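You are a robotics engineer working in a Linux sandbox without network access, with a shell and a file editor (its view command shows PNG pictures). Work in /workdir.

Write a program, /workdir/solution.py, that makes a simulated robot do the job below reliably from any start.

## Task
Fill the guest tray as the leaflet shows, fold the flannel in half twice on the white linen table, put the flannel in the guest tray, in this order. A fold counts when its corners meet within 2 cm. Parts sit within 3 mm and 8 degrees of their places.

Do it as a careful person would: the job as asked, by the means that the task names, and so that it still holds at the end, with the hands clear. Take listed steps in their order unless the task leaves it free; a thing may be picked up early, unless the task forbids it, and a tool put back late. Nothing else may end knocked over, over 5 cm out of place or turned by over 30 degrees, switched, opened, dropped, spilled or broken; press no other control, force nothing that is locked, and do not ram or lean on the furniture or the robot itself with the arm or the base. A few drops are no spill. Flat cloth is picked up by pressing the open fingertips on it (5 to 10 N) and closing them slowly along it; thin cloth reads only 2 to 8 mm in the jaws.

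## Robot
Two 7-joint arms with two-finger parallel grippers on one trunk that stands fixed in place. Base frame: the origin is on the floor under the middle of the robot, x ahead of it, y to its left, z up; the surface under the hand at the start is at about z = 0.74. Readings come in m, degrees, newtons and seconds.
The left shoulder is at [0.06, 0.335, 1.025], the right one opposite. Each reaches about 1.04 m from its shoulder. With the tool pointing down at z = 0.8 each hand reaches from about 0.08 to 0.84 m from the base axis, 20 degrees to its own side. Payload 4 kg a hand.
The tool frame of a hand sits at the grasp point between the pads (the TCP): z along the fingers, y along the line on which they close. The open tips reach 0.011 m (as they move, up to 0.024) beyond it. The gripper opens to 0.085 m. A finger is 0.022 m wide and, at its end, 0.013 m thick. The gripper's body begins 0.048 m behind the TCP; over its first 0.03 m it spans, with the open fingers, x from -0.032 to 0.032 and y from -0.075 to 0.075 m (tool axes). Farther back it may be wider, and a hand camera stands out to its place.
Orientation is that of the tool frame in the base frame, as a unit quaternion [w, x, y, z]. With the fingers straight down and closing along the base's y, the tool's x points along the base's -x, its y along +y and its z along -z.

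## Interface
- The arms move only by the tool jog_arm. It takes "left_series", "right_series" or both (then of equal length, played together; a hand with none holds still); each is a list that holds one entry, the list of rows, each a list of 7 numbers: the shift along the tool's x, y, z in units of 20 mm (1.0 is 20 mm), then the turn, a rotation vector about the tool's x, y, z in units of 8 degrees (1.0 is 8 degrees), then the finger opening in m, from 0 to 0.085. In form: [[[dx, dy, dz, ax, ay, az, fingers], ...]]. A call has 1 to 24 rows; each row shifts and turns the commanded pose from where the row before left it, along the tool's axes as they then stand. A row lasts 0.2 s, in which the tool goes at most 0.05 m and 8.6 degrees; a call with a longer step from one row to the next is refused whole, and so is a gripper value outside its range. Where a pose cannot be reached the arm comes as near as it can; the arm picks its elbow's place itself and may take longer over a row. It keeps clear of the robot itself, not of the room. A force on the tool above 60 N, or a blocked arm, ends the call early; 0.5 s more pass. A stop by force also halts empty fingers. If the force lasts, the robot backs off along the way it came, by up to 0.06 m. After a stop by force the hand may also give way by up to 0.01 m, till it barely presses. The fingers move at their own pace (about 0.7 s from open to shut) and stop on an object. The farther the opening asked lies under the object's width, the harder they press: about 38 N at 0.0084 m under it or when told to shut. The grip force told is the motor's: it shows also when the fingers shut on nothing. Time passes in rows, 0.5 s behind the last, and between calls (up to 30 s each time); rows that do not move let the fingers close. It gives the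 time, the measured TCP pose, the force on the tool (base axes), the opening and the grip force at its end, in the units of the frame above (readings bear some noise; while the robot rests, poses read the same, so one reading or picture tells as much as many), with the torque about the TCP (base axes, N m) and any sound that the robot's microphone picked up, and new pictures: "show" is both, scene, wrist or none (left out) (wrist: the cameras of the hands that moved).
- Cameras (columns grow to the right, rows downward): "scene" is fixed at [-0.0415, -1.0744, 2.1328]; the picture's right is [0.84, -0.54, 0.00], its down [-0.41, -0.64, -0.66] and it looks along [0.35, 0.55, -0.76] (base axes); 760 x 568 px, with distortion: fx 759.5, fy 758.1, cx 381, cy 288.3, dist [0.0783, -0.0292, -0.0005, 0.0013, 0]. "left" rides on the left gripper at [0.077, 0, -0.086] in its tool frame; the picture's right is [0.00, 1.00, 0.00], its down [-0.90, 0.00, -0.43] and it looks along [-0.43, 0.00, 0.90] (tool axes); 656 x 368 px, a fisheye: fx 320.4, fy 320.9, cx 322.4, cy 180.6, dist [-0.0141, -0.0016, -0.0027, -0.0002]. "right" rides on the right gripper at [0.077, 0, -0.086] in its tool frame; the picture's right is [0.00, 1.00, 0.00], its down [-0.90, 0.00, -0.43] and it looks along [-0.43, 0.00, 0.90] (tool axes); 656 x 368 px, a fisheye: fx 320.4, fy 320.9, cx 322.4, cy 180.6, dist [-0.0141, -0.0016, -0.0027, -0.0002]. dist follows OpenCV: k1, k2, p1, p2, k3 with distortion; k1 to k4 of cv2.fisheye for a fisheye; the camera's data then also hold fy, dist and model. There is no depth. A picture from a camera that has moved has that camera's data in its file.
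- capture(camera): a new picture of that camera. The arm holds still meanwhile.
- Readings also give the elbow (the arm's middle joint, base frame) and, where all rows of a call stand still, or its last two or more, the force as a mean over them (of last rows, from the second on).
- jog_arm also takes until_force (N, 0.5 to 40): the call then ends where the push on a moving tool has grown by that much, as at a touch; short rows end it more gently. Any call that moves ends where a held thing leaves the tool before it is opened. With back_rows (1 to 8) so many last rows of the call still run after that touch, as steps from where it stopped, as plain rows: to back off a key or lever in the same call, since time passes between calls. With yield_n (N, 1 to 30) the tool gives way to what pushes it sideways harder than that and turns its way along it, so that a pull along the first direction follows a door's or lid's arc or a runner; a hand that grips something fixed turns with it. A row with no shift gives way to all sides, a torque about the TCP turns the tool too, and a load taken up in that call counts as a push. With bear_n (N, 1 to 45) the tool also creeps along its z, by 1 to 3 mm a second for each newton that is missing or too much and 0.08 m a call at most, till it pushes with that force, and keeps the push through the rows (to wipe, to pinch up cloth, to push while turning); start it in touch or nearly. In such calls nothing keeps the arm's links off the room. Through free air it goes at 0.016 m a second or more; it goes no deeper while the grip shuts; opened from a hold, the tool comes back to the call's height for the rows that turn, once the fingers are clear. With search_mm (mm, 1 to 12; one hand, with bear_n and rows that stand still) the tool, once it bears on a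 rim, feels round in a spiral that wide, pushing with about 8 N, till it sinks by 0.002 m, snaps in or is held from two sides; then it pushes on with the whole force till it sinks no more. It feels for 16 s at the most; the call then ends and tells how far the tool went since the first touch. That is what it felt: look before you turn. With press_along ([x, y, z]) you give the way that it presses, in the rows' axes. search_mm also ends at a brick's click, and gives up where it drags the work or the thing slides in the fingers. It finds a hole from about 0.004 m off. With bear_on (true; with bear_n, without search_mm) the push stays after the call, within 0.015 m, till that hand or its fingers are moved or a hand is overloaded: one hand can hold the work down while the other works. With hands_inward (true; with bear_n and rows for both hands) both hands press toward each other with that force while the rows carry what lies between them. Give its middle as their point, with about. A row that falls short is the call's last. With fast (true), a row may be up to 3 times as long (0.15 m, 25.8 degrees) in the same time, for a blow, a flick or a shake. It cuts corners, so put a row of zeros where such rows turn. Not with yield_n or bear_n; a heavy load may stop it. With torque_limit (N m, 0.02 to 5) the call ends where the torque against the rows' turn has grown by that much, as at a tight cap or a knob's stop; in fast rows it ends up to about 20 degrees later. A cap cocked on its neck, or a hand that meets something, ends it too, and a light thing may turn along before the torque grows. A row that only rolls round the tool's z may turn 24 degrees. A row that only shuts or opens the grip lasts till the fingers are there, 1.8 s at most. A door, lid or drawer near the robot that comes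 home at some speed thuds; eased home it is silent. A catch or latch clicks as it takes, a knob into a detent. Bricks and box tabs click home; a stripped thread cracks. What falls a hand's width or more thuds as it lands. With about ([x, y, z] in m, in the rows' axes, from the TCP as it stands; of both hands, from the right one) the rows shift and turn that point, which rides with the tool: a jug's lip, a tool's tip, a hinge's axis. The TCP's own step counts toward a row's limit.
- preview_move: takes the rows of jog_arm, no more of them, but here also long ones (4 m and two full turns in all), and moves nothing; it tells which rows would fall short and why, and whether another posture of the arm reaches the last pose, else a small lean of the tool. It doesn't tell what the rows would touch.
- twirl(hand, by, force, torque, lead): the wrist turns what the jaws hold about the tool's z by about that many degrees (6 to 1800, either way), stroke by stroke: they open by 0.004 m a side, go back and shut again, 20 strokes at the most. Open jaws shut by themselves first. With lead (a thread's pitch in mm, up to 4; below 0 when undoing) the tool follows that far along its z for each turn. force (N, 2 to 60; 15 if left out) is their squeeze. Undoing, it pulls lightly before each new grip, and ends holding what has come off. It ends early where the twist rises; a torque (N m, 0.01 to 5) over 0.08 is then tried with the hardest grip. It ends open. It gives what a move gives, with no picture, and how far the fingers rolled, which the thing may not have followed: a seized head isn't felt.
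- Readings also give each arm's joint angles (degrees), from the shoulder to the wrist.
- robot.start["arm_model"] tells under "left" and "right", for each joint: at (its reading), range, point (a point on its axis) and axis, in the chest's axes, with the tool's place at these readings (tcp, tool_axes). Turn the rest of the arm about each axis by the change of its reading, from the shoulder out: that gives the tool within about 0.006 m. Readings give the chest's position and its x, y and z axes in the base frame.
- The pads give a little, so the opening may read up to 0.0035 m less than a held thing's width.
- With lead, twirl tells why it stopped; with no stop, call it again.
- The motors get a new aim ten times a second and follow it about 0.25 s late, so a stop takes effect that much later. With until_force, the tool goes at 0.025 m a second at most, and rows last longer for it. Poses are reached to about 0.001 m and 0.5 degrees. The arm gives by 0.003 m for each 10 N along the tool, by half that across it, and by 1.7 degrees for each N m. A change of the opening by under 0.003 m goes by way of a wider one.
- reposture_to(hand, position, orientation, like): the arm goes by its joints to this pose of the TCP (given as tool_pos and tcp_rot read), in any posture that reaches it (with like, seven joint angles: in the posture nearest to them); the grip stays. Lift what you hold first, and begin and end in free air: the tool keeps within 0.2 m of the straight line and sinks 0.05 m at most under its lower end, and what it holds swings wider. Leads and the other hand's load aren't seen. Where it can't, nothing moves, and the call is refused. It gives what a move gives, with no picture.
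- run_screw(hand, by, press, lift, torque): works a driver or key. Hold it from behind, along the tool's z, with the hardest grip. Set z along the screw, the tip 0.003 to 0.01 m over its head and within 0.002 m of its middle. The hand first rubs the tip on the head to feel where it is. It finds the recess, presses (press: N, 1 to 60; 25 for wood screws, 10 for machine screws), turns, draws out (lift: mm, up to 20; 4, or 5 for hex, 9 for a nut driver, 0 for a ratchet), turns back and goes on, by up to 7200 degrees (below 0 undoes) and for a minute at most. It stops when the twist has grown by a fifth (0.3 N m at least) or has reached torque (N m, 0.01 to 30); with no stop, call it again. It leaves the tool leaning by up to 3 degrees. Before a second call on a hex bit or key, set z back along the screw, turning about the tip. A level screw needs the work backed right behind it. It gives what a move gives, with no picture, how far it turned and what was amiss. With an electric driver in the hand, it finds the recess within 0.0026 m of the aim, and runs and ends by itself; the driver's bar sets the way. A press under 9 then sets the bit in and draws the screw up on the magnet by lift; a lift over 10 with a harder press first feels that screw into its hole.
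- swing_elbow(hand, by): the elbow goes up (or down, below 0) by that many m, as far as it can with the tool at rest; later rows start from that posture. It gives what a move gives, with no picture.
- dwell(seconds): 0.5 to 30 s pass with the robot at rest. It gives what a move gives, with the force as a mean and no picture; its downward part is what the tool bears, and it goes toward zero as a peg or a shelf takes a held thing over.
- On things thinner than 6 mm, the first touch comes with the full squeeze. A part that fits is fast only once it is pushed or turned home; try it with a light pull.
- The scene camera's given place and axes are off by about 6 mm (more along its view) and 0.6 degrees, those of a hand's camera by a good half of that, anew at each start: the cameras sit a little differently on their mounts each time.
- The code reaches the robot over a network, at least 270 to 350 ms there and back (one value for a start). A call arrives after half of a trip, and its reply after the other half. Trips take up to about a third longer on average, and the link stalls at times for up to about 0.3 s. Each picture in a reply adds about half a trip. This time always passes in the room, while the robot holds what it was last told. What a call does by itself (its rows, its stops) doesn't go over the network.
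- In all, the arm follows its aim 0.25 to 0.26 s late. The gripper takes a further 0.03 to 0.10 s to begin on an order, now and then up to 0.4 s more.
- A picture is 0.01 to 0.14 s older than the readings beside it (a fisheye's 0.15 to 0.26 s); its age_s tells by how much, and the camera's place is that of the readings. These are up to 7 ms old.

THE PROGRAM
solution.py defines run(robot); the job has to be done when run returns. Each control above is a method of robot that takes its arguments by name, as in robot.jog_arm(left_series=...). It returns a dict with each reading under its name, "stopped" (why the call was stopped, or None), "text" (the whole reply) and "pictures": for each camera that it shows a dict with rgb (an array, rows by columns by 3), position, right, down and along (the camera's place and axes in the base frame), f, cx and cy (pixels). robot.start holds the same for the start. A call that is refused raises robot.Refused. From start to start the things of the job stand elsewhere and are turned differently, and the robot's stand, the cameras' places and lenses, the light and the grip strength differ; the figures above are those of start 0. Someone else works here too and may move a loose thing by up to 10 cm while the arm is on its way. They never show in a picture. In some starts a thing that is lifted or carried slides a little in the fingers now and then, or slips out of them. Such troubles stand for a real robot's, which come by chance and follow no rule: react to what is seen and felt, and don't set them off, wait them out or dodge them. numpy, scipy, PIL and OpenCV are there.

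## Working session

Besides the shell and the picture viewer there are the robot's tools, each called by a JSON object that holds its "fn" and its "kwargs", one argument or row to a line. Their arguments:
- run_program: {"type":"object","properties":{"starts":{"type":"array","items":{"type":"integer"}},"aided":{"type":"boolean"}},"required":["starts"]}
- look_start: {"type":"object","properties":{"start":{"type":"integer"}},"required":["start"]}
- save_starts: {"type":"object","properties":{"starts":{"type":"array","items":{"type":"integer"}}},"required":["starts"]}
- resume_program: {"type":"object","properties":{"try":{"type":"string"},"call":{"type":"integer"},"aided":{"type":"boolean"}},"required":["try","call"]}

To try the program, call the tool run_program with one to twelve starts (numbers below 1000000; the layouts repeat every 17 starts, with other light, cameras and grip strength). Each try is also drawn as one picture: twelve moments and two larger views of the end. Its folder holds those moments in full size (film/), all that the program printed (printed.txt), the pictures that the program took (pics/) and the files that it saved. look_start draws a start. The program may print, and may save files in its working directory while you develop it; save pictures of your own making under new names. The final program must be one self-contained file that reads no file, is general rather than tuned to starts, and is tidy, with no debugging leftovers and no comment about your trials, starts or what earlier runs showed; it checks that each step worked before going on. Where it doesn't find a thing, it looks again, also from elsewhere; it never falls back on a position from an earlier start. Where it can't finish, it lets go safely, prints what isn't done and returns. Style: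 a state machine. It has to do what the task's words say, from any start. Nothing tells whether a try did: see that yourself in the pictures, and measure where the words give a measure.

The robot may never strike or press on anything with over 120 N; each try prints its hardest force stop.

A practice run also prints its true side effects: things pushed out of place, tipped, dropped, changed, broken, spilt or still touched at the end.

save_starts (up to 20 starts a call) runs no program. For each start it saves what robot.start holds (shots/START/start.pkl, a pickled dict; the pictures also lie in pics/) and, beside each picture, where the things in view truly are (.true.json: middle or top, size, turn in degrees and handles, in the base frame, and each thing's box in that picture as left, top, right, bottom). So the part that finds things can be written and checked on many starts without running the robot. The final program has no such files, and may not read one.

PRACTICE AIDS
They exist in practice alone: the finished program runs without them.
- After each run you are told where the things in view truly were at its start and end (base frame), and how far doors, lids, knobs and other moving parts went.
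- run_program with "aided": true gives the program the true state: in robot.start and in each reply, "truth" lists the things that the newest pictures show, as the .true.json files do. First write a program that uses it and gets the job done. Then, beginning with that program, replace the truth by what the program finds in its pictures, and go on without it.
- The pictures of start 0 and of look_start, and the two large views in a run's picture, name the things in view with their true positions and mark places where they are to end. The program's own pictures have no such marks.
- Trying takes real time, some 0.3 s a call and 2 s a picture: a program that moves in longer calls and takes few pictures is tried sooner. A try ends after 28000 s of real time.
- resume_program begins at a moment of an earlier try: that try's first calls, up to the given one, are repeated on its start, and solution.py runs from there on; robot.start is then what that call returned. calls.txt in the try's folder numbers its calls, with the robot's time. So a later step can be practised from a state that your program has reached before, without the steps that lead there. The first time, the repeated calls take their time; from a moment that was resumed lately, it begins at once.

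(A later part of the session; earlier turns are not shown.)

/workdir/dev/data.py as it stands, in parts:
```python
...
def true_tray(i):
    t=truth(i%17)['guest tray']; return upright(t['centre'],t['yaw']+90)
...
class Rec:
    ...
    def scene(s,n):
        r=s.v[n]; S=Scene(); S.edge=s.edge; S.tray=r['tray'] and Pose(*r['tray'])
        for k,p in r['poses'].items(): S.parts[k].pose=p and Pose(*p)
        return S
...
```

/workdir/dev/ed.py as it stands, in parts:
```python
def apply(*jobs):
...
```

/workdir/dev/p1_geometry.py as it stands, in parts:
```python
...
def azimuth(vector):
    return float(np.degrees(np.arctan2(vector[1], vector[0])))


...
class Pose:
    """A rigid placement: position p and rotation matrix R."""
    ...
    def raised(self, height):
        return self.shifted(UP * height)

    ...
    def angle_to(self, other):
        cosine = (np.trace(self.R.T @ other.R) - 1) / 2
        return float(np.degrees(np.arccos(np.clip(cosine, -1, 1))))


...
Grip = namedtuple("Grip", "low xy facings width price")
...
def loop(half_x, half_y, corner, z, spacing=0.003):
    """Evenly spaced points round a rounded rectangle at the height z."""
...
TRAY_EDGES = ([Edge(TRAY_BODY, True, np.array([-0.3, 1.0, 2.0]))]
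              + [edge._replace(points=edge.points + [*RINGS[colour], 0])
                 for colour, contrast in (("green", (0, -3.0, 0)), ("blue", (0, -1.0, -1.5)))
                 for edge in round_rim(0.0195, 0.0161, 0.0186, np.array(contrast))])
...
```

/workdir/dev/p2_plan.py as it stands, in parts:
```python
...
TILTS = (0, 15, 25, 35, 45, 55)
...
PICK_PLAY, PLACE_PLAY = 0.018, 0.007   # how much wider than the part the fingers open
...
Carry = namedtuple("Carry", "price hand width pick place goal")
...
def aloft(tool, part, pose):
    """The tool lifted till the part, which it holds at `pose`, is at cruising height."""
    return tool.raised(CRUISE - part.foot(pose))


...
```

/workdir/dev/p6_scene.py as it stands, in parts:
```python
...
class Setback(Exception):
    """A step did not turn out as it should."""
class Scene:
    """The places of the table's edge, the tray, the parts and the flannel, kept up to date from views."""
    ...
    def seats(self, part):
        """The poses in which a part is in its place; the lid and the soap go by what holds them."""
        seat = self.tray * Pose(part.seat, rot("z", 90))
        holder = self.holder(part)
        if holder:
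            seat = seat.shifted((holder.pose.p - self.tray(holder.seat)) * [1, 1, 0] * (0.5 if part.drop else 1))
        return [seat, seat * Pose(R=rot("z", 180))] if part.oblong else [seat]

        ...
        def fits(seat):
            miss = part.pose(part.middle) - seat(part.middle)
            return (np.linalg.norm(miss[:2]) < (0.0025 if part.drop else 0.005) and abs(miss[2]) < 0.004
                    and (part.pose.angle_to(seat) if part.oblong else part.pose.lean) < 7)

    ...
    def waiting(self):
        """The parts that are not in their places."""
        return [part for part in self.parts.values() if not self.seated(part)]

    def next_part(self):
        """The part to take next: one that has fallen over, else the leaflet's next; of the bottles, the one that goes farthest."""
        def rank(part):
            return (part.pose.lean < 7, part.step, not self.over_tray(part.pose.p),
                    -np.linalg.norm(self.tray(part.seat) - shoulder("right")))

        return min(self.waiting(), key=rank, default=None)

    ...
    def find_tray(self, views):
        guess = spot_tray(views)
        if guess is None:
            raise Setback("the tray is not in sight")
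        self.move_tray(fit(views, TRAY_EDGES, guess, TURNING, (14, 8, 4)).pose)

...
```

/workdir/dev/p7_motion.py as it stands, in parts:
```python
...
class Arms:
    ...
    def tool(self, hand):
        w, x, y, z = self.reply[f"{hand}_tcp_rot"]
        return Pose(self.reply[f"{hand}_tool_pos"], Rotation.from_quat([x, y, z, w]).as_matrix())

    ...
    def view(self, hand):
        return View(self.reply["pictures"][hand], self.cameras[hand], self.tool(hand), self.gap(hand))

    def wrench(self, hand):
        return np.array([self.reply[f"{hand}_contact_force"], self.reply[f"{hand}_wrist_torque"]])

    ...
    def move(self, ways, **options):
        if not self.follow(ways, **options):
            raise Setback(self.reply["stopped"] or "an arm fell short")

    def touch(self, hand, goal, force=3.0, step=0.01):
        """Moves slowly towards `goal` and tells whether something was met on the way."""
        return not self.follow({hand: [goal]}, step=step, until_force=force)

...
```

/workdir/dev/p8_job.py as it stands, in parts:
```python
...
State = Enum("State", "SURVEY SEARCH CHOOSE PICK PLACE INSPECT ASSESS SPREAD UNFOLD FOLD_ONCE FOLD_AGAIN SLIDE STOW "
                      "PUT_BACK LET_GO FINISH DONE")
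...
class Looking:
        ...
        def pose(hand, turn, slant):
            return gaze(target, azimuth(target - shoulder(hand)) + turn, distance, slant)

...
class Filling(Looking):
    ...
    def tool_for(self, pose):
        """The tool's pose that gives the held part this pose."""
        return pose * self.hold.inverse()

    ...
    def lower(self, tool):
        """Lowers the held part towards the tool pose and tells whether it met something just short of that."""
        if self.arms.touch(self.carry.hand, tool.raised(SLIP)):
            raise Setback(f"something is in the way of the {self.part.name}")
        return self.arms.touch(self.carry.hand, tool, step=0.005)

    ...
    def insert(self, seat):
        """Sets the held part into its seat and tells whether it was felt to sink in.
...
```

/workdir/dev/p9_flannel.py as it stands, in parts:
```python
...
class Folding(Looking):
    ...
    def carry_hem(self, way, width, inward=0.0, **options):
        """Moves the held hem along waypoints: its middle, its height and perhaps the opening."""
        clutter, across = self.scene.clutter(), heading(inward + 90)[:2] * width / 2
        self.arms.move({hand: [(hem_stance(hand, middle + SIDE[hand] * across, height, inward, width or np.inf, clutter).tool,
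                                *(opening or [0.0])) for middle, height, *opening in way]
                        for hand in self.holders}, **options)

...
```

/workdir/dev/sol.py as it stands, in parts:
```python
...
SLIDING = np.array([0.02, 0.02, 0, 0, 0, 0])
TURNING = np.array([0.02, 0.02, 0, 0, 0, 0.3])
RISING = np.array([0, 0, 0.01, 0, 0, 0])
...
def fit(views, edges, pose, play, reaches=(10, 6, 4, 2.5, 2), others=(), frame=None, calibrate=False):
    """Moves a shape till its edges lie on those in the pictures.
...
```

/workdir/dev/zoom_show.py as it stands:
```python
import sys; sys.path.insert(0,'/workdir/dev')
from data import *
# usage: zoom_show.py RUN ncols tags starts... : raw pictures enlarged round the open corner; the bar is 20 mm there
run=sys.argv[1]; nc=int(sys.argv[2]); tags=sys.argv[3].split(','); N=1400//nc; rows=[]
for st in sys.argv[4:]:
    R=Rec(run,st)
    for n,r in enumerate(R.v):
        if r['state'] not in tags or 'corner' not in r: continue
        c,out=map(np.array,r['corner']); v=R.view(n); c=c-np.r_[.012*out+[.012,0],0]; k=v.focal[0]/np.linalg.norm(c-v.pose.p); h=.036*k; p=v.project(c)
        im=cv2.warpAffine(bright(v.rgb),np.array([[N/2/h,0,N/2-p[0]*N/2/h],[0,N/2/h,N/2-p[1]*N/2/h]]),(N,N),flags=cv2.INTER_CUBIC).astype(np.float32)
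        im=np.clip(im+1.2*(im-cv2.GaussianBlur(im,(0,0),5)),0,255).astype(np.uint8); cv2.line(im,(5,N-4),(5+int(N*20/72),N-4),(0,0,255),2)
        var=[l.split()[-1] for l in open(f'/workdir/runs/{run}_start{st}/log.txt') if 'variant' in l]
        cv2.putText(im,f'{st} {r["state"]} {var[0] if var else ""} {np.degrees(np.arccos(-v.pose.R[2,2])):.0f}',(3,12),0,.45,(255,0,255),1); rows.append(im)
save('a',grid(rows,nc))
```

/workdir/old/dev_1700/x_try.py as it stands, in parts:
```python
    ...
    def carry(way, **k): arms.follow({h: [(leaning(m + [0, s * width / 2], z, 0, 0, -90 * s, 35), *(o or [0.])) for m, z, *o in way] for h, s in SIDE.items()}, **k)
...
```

View /workdir/tmp/a.png

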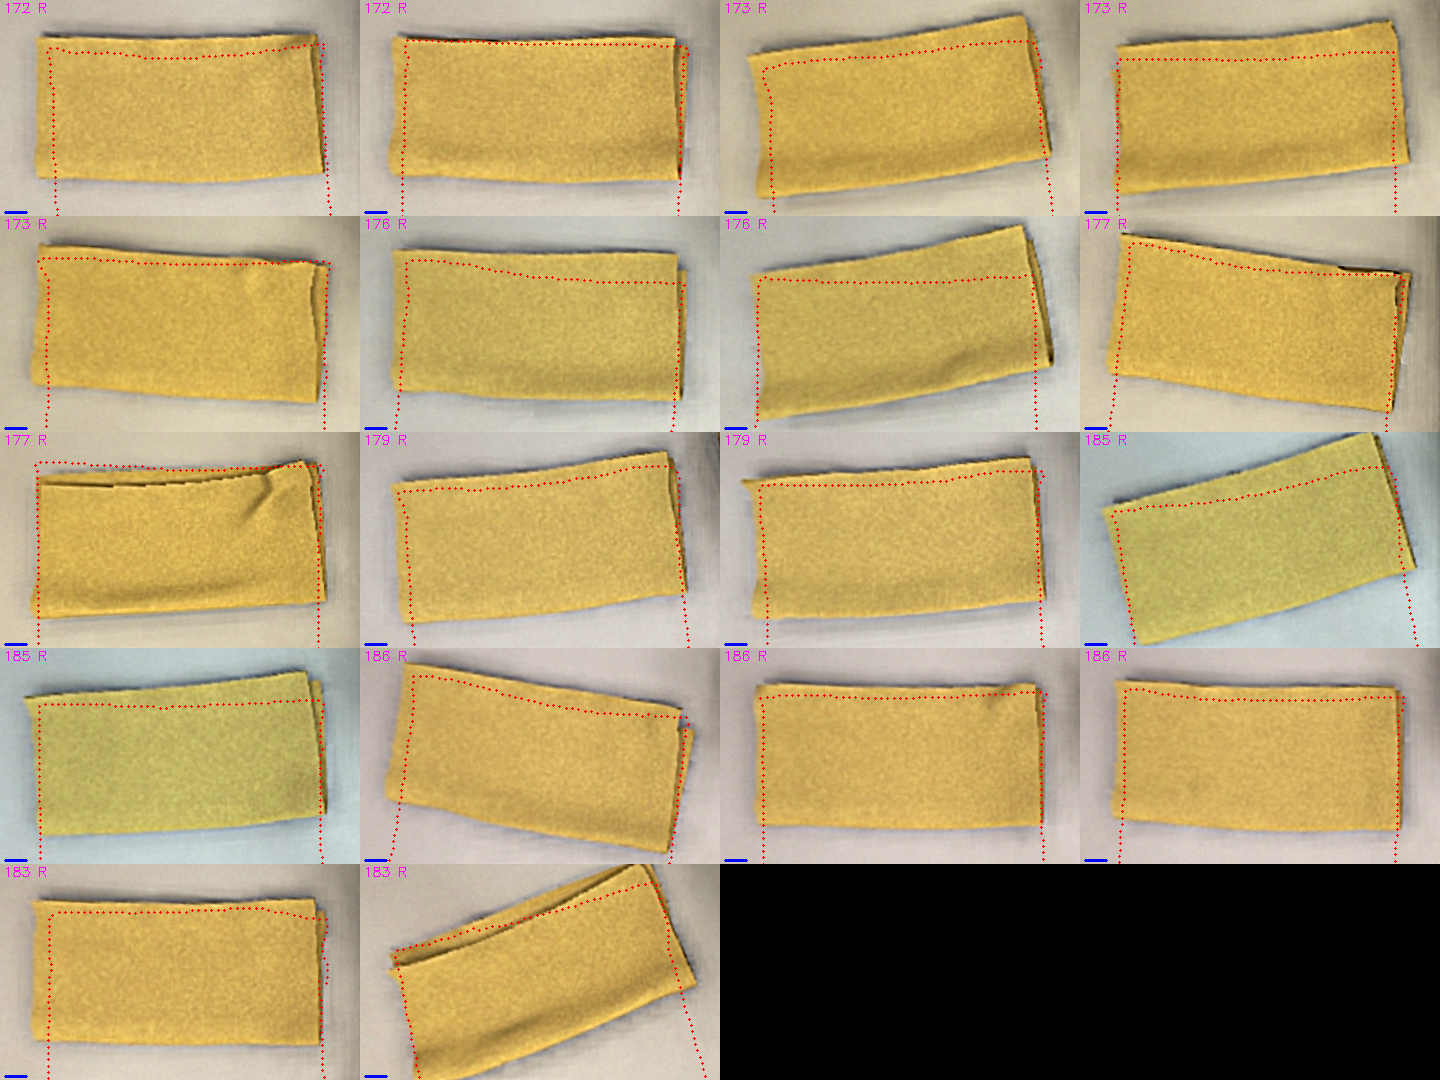

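```bash
cd /workdir && ls old old/dev_0010; grep -n -B3 -A22 "def fold_once" old/dev_0010/p9_flannel.py; grep -n "TWIST\|SHEAR" old/dev_0010/p9_flannel.py; ls runs/058_start146; grep -n -A22 "def fold_once" runs/058_start146/solution.py 2>/dev/null; for s in 146 147 148 150 153 157 158 161 163 164 165 167; do echo $s $(grep variant runs/058_start$s/log.txt); done
```

```text
old:
dev_0010
dev_1700
dev_2000
dev_2100
dev_2135
dev_2315

old/dev_0010:
brief.sh
build.sh
calls.py
cam0.py
cloth_show.py
corner_show.py
crease_show.py
crop.py
data.py
ed.py
end_show.py
exp_show.py
fit0.py
fold1_show.py
fold2_show.py
lib0.py
lint.py
mock.py
ortho_show.py
p1_geometry.py
p2_plan.py
p3_view.py
p4_fit.py
p5_cloth.py
p6_scene.py
p7_motion.py
p8_job.py
p9_flannel.py
peek_show.py
plog.sh
psum.py
seq_show.py
show.py
snap_show.py
sol.py
stage_show.py
t_plan.py
x_cloth.py
x_drop.py
x_log.py
x_resume.py
x_survey.py
x_try.py
213-
214-    # Folding -----------------------------------------------------------------
215-
216:    def fold_once(self):
217-        """Lays the near hem onto the far one."""
218-        near_left, near_right, far_right, far_left = self.quad.corners
219-        price, ways, _ = self.plan_hem({"left": near_left, "right": near_right}, HEM)
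220-        if not np.isfinite(price) or abs(self.quad.centre[1] - self.work_site()) > 0.06 or abs(self.quad.yaw) > 15:
221-            return State.SPREAD
222-        self.pinch(ways, HEM.force)
223-        ahead = leftward(far_right - far_left)
224-        outward = leftward(ahead) * np.sign(self.quad.centre[1] - self.scene.tray.p[1])
225-        near, far = (near_left + near_right) / 2, (far_left + far_right) / 2 + SHEAR * outward + OVERLAP * ahead
226-        width, inward = self.held_hem()[1], azimuth(ahead)
227-        self.carry_hem([(near + share * (far - near), height) for share, height in
228-                        ((0.12, 0.036), (0.28, 0.076), (0.52, 0.096), (0.76, 0.08), (0.91, 0.046))], width, inward, step=0.02)
229-        self.carry_hem([(far, 0.016)], width, inward, step=0.01)
230-        self.folds = 1
231-        self.drop_hem(far, width, inward)
232-        return State.ASSESS
233-
234-    def strip_ends(self):
235-        """The middles of the outline's side next to the tray and of the opposite one."""
236-        corners = self.quad.corners
237-        return sorted((corners[[0, 3]].mean(0), corners[[1, 2]].mean(0)), key=lambda end: abs(end[1] - self.scene.tray.p[1]))
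238-
16:# SHEAR away from the tray and OVERLAP beyond the other hem, and the second lays its end SKEW nearer to the robot.
17:SHEAR, OVERLAP, SKEW = 0.011, -0.002, 0.002
225:        near, far = (near_left + near_right) / 2, (far_left + far_right) / 2 + SHEAR * outward + OVERLAP * ahead
calls.txt
film
film.png
log.txt
pics
printed.txt
rec.pkl
solution.py
texts.txt
1787:    def fold_once(self):
1788-        """Lays the near hem onto the far one."""
1789-        near_left, near_right, far_right, far_left = self.quad.corners
1790-        price, ways, _ = self.plan_hem({"left": near_left, "right": near_right}, HEM)
1791-        if not np.isfinite(price) or abs(self.quad.centre[1] - self.work_site()) > 0.06 or abs(self.quad.yaw) > 15:
1792-            return State.SPREAD
1793-        self.pinch(ways, HEM.force)
1794-        (near, width), ahead = self.held_hem(), leftward(far_right - far_left)
1795-        side = np.sign(self.quad.centre[1] - self.scene.tray.p[1])
1796-        way = (far_left + far_right - near_left - near_right) / 2 - HEM_LOSS * ahead + side * SHEAR * leftward(ahead)
1797-        inward = azimuth(ahead) + side * TWIST
1798-        self.carry_hem([(near + share * way, height) for share, height in ONTO_HEM], width, inward, step=0.02)
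1799-        self.carry_hem([(near + way, 0.016)], width, inward, step=0.01)
1800-        self.folds = 1
1801-        self.drop_hem(near + way, width, inward)
1802-        return State.ASSESS
1803-
1804-    def strip_ends(self):
1805-        """The middles of the outline's side next to the tray and of the opposite one."""
1806-        corners = self.quad.corners
1807-        return sorted((corners[[0, 3]].mean(0), corners[[1, 2]].mean(0)), key=lambda end: abs(end[1] - self.scene.tray.p[1]))
1808-
1809-    def plan_fold(self, start, end):
146 0.0 variant H0
147 0.0 variant H1
148 0.0 variant H0
150 0.0 variant H1
153 0.0 variant H0
157 0.0 variant H1
158 0.0 variant H1
161 0.0 variant H1
163 0.0 variant H1
164 0.0 variant H0
165 0.0 variant H0
167 0.0 variant H0
```

```bash
cd /workdir && python3 dev/peek_show.py 058 6 table,tray 146 147 148 150 153 157 158 161 163 164 165 167
```

```text
(no output)
```

View /workdir/tmp/a.png

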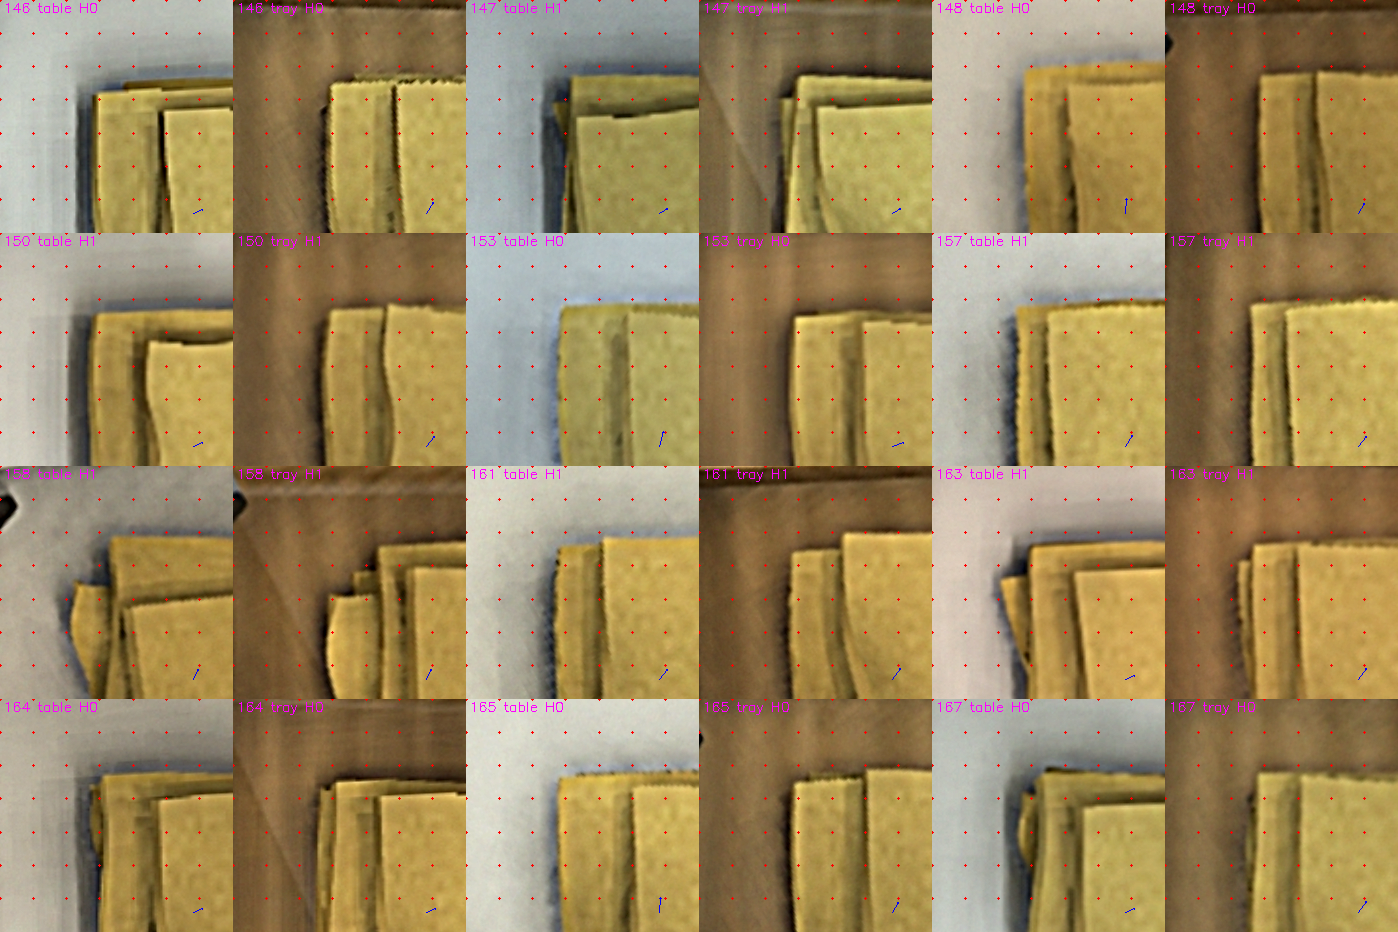

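```bash
cd /workdir && python3 dev/zoom_show.py 059 4 lowtray1,lowtray2 172 173 176 177 179 185 186 174 170 184
```

```text
(no output)
```

View /workdir/tmp/a.png

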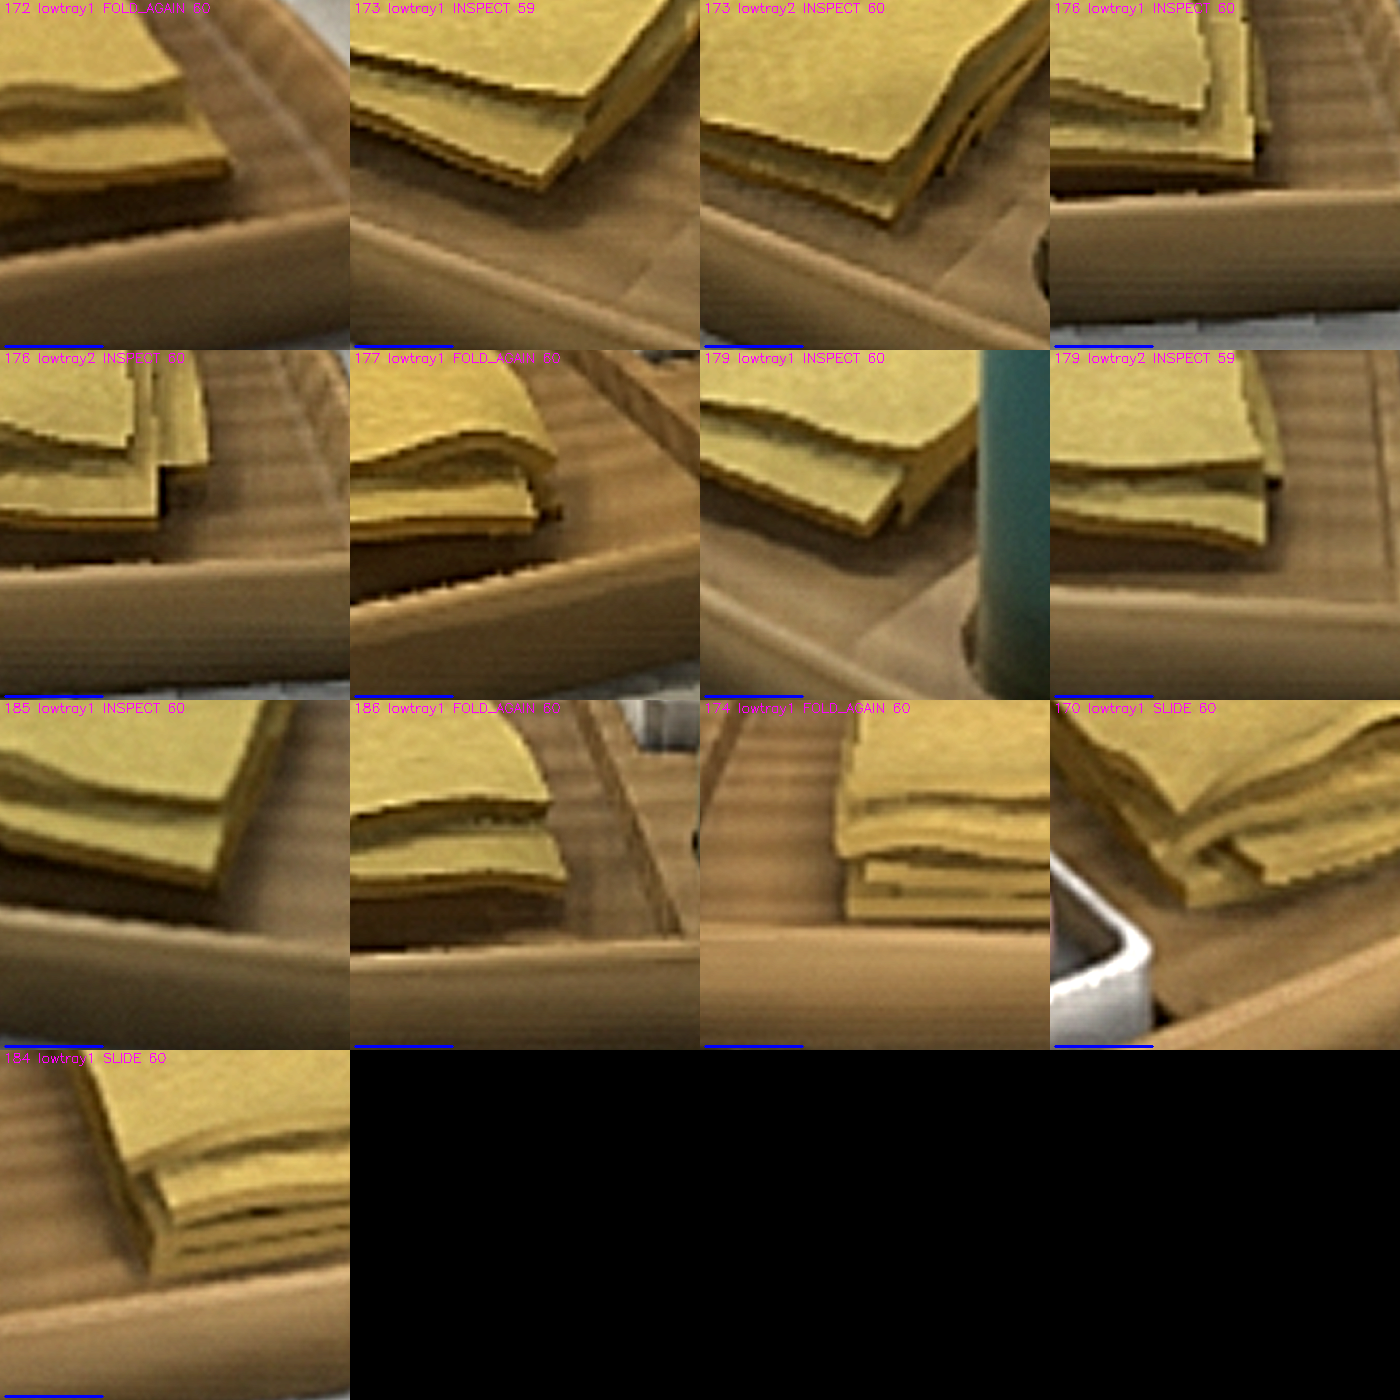

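```bash
cd /workdir && sed -i 's/N=340/N=280/' dev/fold2_show.py && python3 dev/fold2_show.py 059 5 172 173 176 177 179 185 186 183 170 174 184; for s in 172 173 176 177 179 185 186 183 170 174 184; do grep -A12 " FOLD_AGAIN call" runs/059_start$s/log.txt | grep pinch | awk -v s=$s '{printf "%s %s %s | ", s,$3,$5}'; done; echo; for s in 146 147 148 150 153 157 158 161 163 164 165 167; do echo $s $(grep variant runs/058_start$s/log.txt | awk '{print $3}') $(grep -A12 " FOLD_AGAIN call" runs/058_start$s/log.txt | grep pinch | awk '{print $3,$5}') $(grep "quad [12]" runs/058_start$s/log.txt | head -2| awk '{print $6,$7,$8,$9}'); done
```

```text
172 right 10.4 | 172 right 60.6 | 173 right 8.2 | 173 right 9.6 | 173 right 3.9 | 173 right 11.8 | 176 right 10.6 | 176 right 10.0 | 177 right 7.9 | 179 right 11.1 | 179 right 11.5 | 185 right 14.7 | 185 right 8.8 | 186 right 15.3 | 183 right 8.3 | 183 right 6.7 | 183 right 8.2 | 170 left 8.3 | 170 left 4.7 | 170 left 8.5 | 174 left 11.8 | 184 left 9.3 | 184 left 5.6 | 184 left 7.6 | 
146 H0 left 8.5 [264.7 135.8 265.7 129.4] [135.1 135.4 150.8 138.4]
147 H1 left 9.0 [268.8 137.1 256.4 128.0] [137.4 134.2 136.0 136.4]
148 H0 left 7.8 [265.4 136.0 267.2 126.9] [131.0 134.4 147.8 133.0]
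150 H1 left 8.2 [264.9 134.5 264.9 130.6] [136.8 134.7 150.0 136.9]
153 H0 left 8.5 [266.3 135.8 268.6 130.4] [131.8 132.5 147.0 135.1]
157 H1 left 9.1 [266.0 133.6 271.2 129.4] [140.9 138.1 144.4 132.3]
158 H1 left 8.4 [266.9 134.7 269.6 126.8] [134.7 130.8 139.4 137.9]
161 H1 left 8.8 [267.3 133.3 265.1 129.4] [138.6 138.8 150.2 136.0]
163 H1 left 8.5 [266.7 138.1 264.5 124.3] [130.0 135.5 142.2 134.3]
164 H0 left 8.0 [266.3 136.5 263.6 125.1] [130.5 134.0 145.9 133.1]
165 H0 left 8.9 [266.9 132.6 259.5 129.9] [132.5 131.3 149.1 139.3]
167 H0 left 8.0 [264.4 135.3 264.6 128.2] [132.2 133.6 143.3 134.3]
```

View /workdir/tmp/a.png

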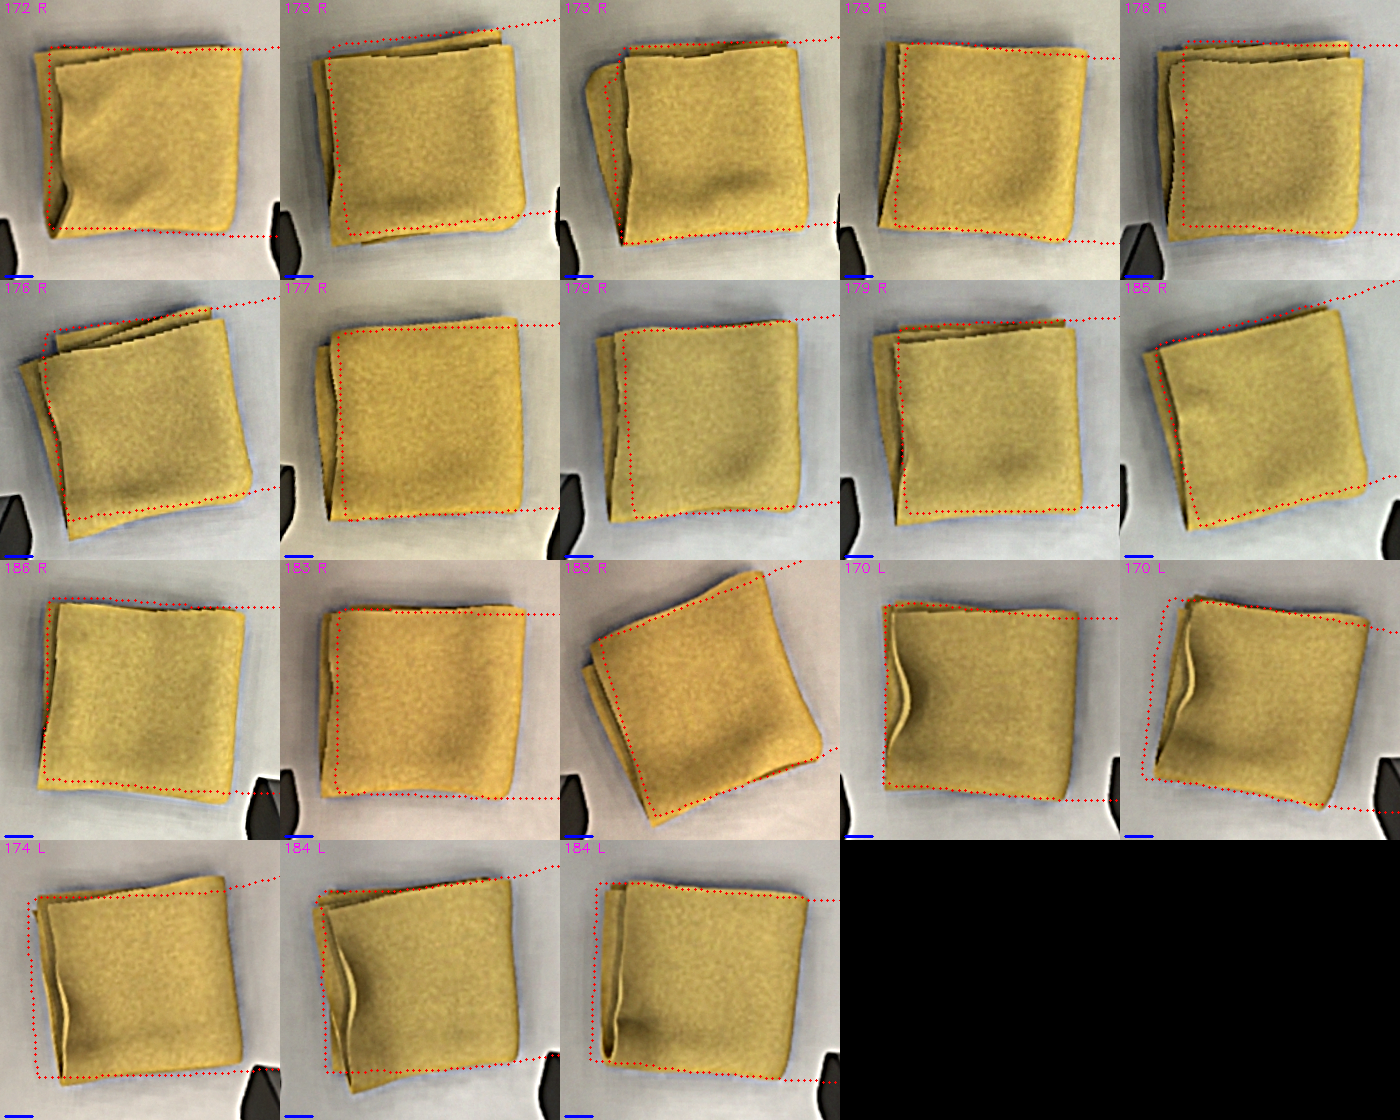

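```bash
cd /workdir && cp -r dev old/dev_0200 && cat dev/ed.py
cat > tmp/e.py <<'EOF'
import sys; sys.path.insert(0,'dev')
from ed import *
apply(('dev/p1_geometry.py',[
("[np.vstack([loop(0.043, 0.028, 0.009, z) for z in (0.002, 0.025)])]","[np.vstack([loop(0.043, 0.028, 0.009, z) for z in (0.0, 0.025)])]"),
("""                [Grip(0.009, (x, 0), (0, 180), 0.036, abs(x) * 40) for x in (0, -0.012, 0.012)]
                + [Grip(0.009, (0, 0), (90, -90), 0.056, 0.2), Grip(0.014, (0, 0), (0, 180), 0.036, 2.0)],
""","""                [Grip(low, (x, 0), facings, width, price + extra) for low, extra in ((0.009, 0.0), (0.0135, 1.5))
                 for x, facings, width, price in ((0, (0, 180), 0.036, 0.0), (-0.012, (0, 180), 0.036, 0.5),
                                                  (0.012, (0, 180), 0.036, 0.5), (0, (90, -90), 0.056, 0.2))],
""")]),
('dev/p2_plan.py',[
('"price hand width pick place goal"','"price hand width opening pick place goal"'),
('''def plan_carry(hands, part, source, goals, clutter):
    """The cheapest way to bring a standing part from `source` to one of the poses `goals`."""
    carries = []
    for hand, grip, tilt in product(hands, part.grips, TILTS):
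''','''def plan_carry(hands, part, source, goals, clutter, sunk=False):
    """The cheapest way to bring a standing part from `source`, where it may be `sunk` into its seat, to one of `goals`."""
    carries, grips = [], [grip for grip in part.grips if grip.low > sunk * part.depth]
    for hand, grip, tilt in product(hands, grips, TILTS):
        opening = grip.width + (PLACE_PLAY if sunk else PICK_PLAY)
'''),
("picks, grip.width + PICK_PLAY, clutter)","picks, opening, clutter)"),
("""                carries.append(Carry(grip.price + tilt / 50 + turn / 400 + pick_prices[i] + place_prices[j],
                                     hand, grip.width, picks[i], places[j], Pose(goal.p, places[j].R @ holds[i].R.T)))""",
"""                carries.append(Carry(grip.price + tilt / 50 + turn / 400 + pick_prices[i] + place_prices[j], hand,
                                     grip.width, opening, picks[i], places[j], Pose(goal.p, places[j].R @ holds[i].R.T)))"""),
("Carry(pick_price + price, hand, width, pick, place, goal)","Carry(pick_price + price, hand, width, width + PICK_PLAY, pick, place, goal)")]),
('dev/p6_scene.py',[
("""        self.flannel = None
""","""        self.flannel = None
        self.filled = False
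"""),
("""        def fits(seat):
            miss = part.pose(part.middle) - seat(part.middle)
            return (np.linalg.norm(miss[:2]) < (0.0025 if part.drop else 0.005) and abs(miss[2]) < 0.004
                    and (part.pose.angle_to(seat) if part.oblong else part.pose.lean) < 7)

""","""        def fits(seat):
            miss = part.pose(part.middle) - seat(part.middle)
            return (np.linalg.norm(miss[:2]) < play and abs(miss[2]) < 0.004
                    and (part.pose.angle_to(seat) if part.oblong else part.pose.lean) < 7)

        play = 0.005 if not part.drop else 0.0035 if self.filled else 0.0025
""")]),
('dev/p7_motion.py',[
('''    def grip(self, hand,''','''    def settle(self, hand, goal):
        """Trims the hand's place till it is right over or at `goal`."""
        for _ in range(4):
            if np.linalg.norm((self.tool(hand).p - goal.p)[:2]) > 0.0005:
                self.move({hand: [goal]}, still=2)

    def grip(self, hand,''')]),
('dev/p8_job.py',[
("""        for camera in self.arms.cameras.values():
            match = fit([view for view in views if view.camera is camera], TRAY_EDGES, scene.tray,
                        TURNING + RISING / 20, (20, 14, 8, 5, 3, 2, 2), calibrate=True)
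            if match.share < 0.75 or scene.edge is None:
                raise Setback("the pictures of the tray do not agree")
""","""        match = fit(views, TRAY_EDGES, scene.tray, TURNING, (20, 14, 8, 5, 3, 2, 2), calibrate=True)
        if match.share < 0.8 or scene.edge is None:
            raise Setback("the pictures of the tray do not agree")
"""),
("part = carry = hold = source = None","part = wanted = carry = hold = source = None"),
("""        direct = None if aside or source.lean > 5 else plan_carry(hands, part, source, scene.seats(part), clutter)
        if direct and direct.price < 3:
""","""        sunk = np.linalg.norm(source.p - scene.seats(part)[0].p) < 0.012
        direct = None if aside or source.lean > 5 else plan_carry(hands, part, source, scene.seats(part), clutter, sunk)
        if direct and (direct.price < 3 or sunk):
"""),
("first = plan_carry(hands, part, source, goals, clutter)","first = plan_carry(hands, part, source, goals, clutter, sunk)"),
("""        part = self.scene.next_part()
        if part is None:""","""        part = self.wanted = self.wanted if self.wanted in self.scene.waiting() else self.scene.next_part()
        if part is None:"""),
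("carry.width + PICK_PLAY)]})","carry.opening)]})"),
("""        arms.move({hand: [aloft(tool, part, self.source)]})
        return State.PLACE""","""        self.wanted = None if part is self.wanted else self.wanted
        arms.move({hand: [aloft(tool, part, self.source)]})
        return State.PLACE"""),
("""        tool = self.tool_for(pose)
        if not self.lower(tool.raised(0.01)):
            self.arms.touch(self.carry.hand, tool.raised(drop or -0.003), step=0.003)
""","""        arms, hand, tool = self.arms, self.carry.hand, self.tool_for(pose)
        if not (self.lower(tool.raised(0.01)) or arms.touch(hand, tool.raised(drop or -0.003), step=0.003)) and drop:
            arms.settle(hand, tool.raised(drop))
"""),
("""        tool = arms.tool(hand)
        arms.move({hand: [tool.raised(0.002), (tool.raised(0.002), self.carry.width + PLACE_PLAY)]}, still=2)
""","""        tool = arms.tool(hand).raised(0.002 * (arms.wrench(hand)[0, 2] > 1.5))
        arms.move({hand: [tool, (tool, self.carry.width + PLACE_PLAY)]}, still=2)
""")]),
('dev/p9_flannel.py',[
("""        return State.FINISH if self.stowed else State.ASSESS""","""        scene.filled = True
        return State.FINISH if self.stowed else State.ASSESS"""),
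("        inward = azimuth(ahead)\n        self.carry_hem([(near + share","        inward = azimuth(ahead) + side * TWIST\n        self.carry_hem([(near + share"),
("SHEAR = 0.008","SHEAR, TWIST = 0.008, 3.4")]))
EOF
python3 tmp/e.py && sh dev/build.sh && cat > tmp/t.py <<'EOF'
import sys; sys.path.insert(0,'dev')
from data import *
from multiprocessing import Pool
def one(d):
    run,st=d.split('/')[-1].split('_start'); R=Rec(run,st)
    for c in R.cams.values(): c.mount=np.zeros(6)
    vs=[R.view(n) for n in range(11)]; S=Scene(); S.find_tray(vs[:4])
    m=fit(vs,TRAY_EDGES,S.tray,TURNING,(20,14,8,5,3,2,2),calibrate=True)
    t=true_tray(int(st)); sh=[fit([v for v in vs if v.camera is c],TRAY_EDGES,m.pose,SLIDING*1e-3,(2,)).share for c in R.cams.values()]
    return '%s %.2f (%.2f %.2f) %s'%(st,m.share,*sh,np.round((m.pose.p-t.p)[:2]*1e3,1))
with Pool(2) as p: print(' | '.join(p.map(one,sorted(glob.glob('runs/05[279]_start*')))))
EOF
python3 tmp/t.py
```

```text
def apply(*jobs):
    out = {}
    for path, pairs in jobs:
        path = '/workdir/dev/' + path; s = out.get(path) or open(path).read()
        for a, b in pairs:
            assert s.count(a) == 1, (path, a[:80], s.count(a))
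            s = s.replace(a, b)
        out[path] = s
    for p, s in out.items(): open(p, 'w').write(s)
def between(path, a, b):
    s = open('/workdir/dev/' + path).read(); i = s.index(a); return s[i:s.index(b, i + 1)]
052_start19 right  1.9 tilt 25 w 0.036 (-0.012, 0) facing 41>85 41>85 | [0.3 -0.4 -0.5] [0.0 -0.5 -0.0] [-0.1 0.3 0.0] [0.3 -0.3 0.1]
052_start20 left  1.9 tilt 25 w 0.036 (0.012, 0) facing 249>249 249>249 | [-0.2 0.5 0.7] [-0.2 -0.6 0.1] [0.4 0.6 0.0] [-0.2 -0.1 -0.2]
052_start22 right  1.9 tilt 25 w 0.036 (-0.012, 0) facing 26>75 26>75 | [0.1 0.1 -0.6] [-0.0 -0.3 0.0] [-0.1 -0.1 -0.0] [1.0 -0.3 -0.3]
052_start23 right  1.5 tilt 25 w 0.036 (0.012, 0) facing 64>64 64>64 | [-0.1 0.5 0.9] [-0.1 0.7 -0.1] [0.0 -0.1 0.0] [-0.3 -0.7 0.2]
052_start25 right  2.4 tilt 25 w 0.036 (-0.012, 0) facing -66>-72 -66>-72 | [1.3 -0.2 -0.2] [0.0 -0.2 0.0] [0.2 -0.0 0.0] [-0.7 0.9 0.0]
052_start26 right  3.2 tilt 55 w 0.056 (0, 0) facing 21>-19 21>-19 | [-0.2 0.2 0.4] [-0.7 -0.1 0.1] [-0.6 0.8 -0.1] [-0.7 -0.6 -0.1]
052_start30 left  1.6 tilt 25 w 0.036 (0.012, 0) facing -84>-84 -84>-84 | [0.6 -0.1 1.4] [1.7 0.4 0.0] [0.7 -1.8 -0.2] [1.1 2.2 0.2]
052_start32 left  2.0 tilt 35 w 0.036 (-0.012, 0) facing 267>267 267>267 | [0.1 0.1 0.7] [-0.5 0.3 0.2] [0.1 -0.2 0.0] [-1.4 1.2 -0.3]
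052_start33 left  2.5 tilt 25 w 0.036 (0.012, 0) facing 259>260 259>260 | [-0.5 1.3 0.2] [-0.1 -0.0 -0.1] [0.5 0.1 -0.0] [0.8 -0.8 -1.2]
059_start170 left  1.3 tilt 25 >25 w 0.036  facing -71>-72 | [-0.2 -0.8 -0.5] [-0.3 -0.3 0.0] [0.2 0.0 -0.0] [0.6 0.7 0.6] [0.0 0.3 -0.1]
059_start171 left  1.9 tilt 25 >25 w 0.036  facing -81>-81 | [-0.2 1.8 0.2] [-2.0 -1.1 0.5] [-0.3 0.6 0.3] [-0.2 -1.6 -0.4] [2.6 0.2 -0.4]
059_start172 right  1.9 tilt 25 >25 w 0.036  facing 40>85 | [-0.1 0.4 -0.9] [-0.1 -0.6 -0.0] [0.1 0.4 0.0] [-2.5 1.4 0.3]
059_start173 left  1.7 tilt 25 >25 w 0.036  facing 248>249 | [-0.9 0.3 -1.2] [-0.4 0.5 0.3] [-0.7 -0.3 -0.3] [1.0 1.7 0.2] [0.2 -0.2 -0.0]
059_start174 left  1.4 tilt 35 >35 w 0.036  facing -78>-78 | [-0.9 0.6 1.0] [-0.8 -0.4 0.1] [0.2 0.3 0.1] [-1.2 0.7 -0.6] [-0.0 -0.6 -0.3]
059_start176 right  2.5 tilt 25 >25 w 0.036  facing -32>64 | [0.7 -0.3 -0.9] [0.5 -0.3 -0.0] [-0.0 0.2 0.0] [-0.1 0.6 0.2] [-0.4 0.0 -0.0]
059_start177 left  1.8 tilt 25 >25 w 0.036  facing -89>-89 | [0.1 0.7 1.3] [-0.8 0.4 0.0] [-0.2 -0.0 0.0] [0.8 2.3 -0.3]
059_start179 right  3.2 tilt 55 >55 w 0.056  facing 22>-19 | [0.2 0.1 -0.3] [0.3 -0.9 0.5] [0.4 -0.2 0.3] [-0.4 0.1 0.3]
059_start183 left  1.5 tilt 25 >25 w 0.036  facing -84>-84 | [0.2 0.3 0.8] [0.0 -0.2 0.3] [0.3 0.3 0.1] [-0.4 0.4 -0.2] [-0.2 0.6 -0.2]
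059_start184 left  1.5 tilt 25 >25 w 0.036  facing 270>-90 | [-0.4 0.1 0.3] [-0.5 -0.2 0.0] [0.3 -0.4 -0.1] [-1.3 0.8 0.0] [-0.0 0.2 0.0]
059_start185 right  2.8 tilt 55 >55 w 0.056  facing 17>-3 | [-0.3 0.0 -0.1] [-0.7 -0.3 -0.3] [-0.2 0.1 -0.0] [-0.5 0.3 0.6]
059_start186 left  2.4 tilt 25 >25 w 0.036  facing 259>260 | [-0.2 0.3 0.5] [-0.4 -0.0 -0.0] [-0.0 -0.1 -0.0] [-0.6 0.6 0.2] [0.7 -0.3 -0.0]Traceback (most recent call last):
  File "/workdir/tmp/e.py", line 3, in <module>
    apply(('dev/p1_geometry.py',[
    ~~~~~^^^^^^^^^^^^^^^^^^^^^^^^
    ("[np.vstack([loop(0.043, 0.028, 0.009, z) for z in (0.002, 0.025)])]","[np.vstack([loop(0.043, 0.028, 0.009, z) for z in (0.0, 0.025)])]"),
    ^^^^^^^^^^^^^^^^^^^^^^^^^^^^^^^^^^^^^^^^^^^^^^^^^^^^^^^^^^^^^^^^^^^^^^^^^^^^^^^^^^^^^^^^^^^^^^^^^^^^^^^^^^^^^^^^^^^^^^^^^^^^^^^^^^^^^^^^^^^^
    ...<90 lines>...
    ("        inward = azimuth(ahead)\n        self.carry_hem([(near + share","        inward = azimuth(ahead) + side * TWIST\n        self.carry_hem([(near + share"),
    ^^^^^^^^^^^^^^^^^^^^^^^^^^^^^^^^^^^^^^^^^^^^^^^^^^^^^^^^^^^^^^^^^^^^^^^^^^^^^^^^^^^^^^^^^^^^^^^^^^^^^^^^^^^^^^^^^^^^^^^^^^^^^^^^^^^^^^^^^^^^^^^^^^^^^^^^^^^^^^^^^^^
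    ("SHEAR = 0.008","SHEAR, TWIST = 0.008, 3.4")]))
    ^^^^^^^^^^^^^^^^^^^^^^^^^^^^^^^^^^^^^^^^^^^^^^^^
  File "/workdir/dev/ed.py", line 4, in apply
    path = '/workdir/dev/' + path; s = out.get(path) or open(path).read()
                                                        ~~~~^^^^^^
FileNotFoundError: [Errno 2] No such file or directory: '/workdir/dev/dev/p1_geometry.py'
```

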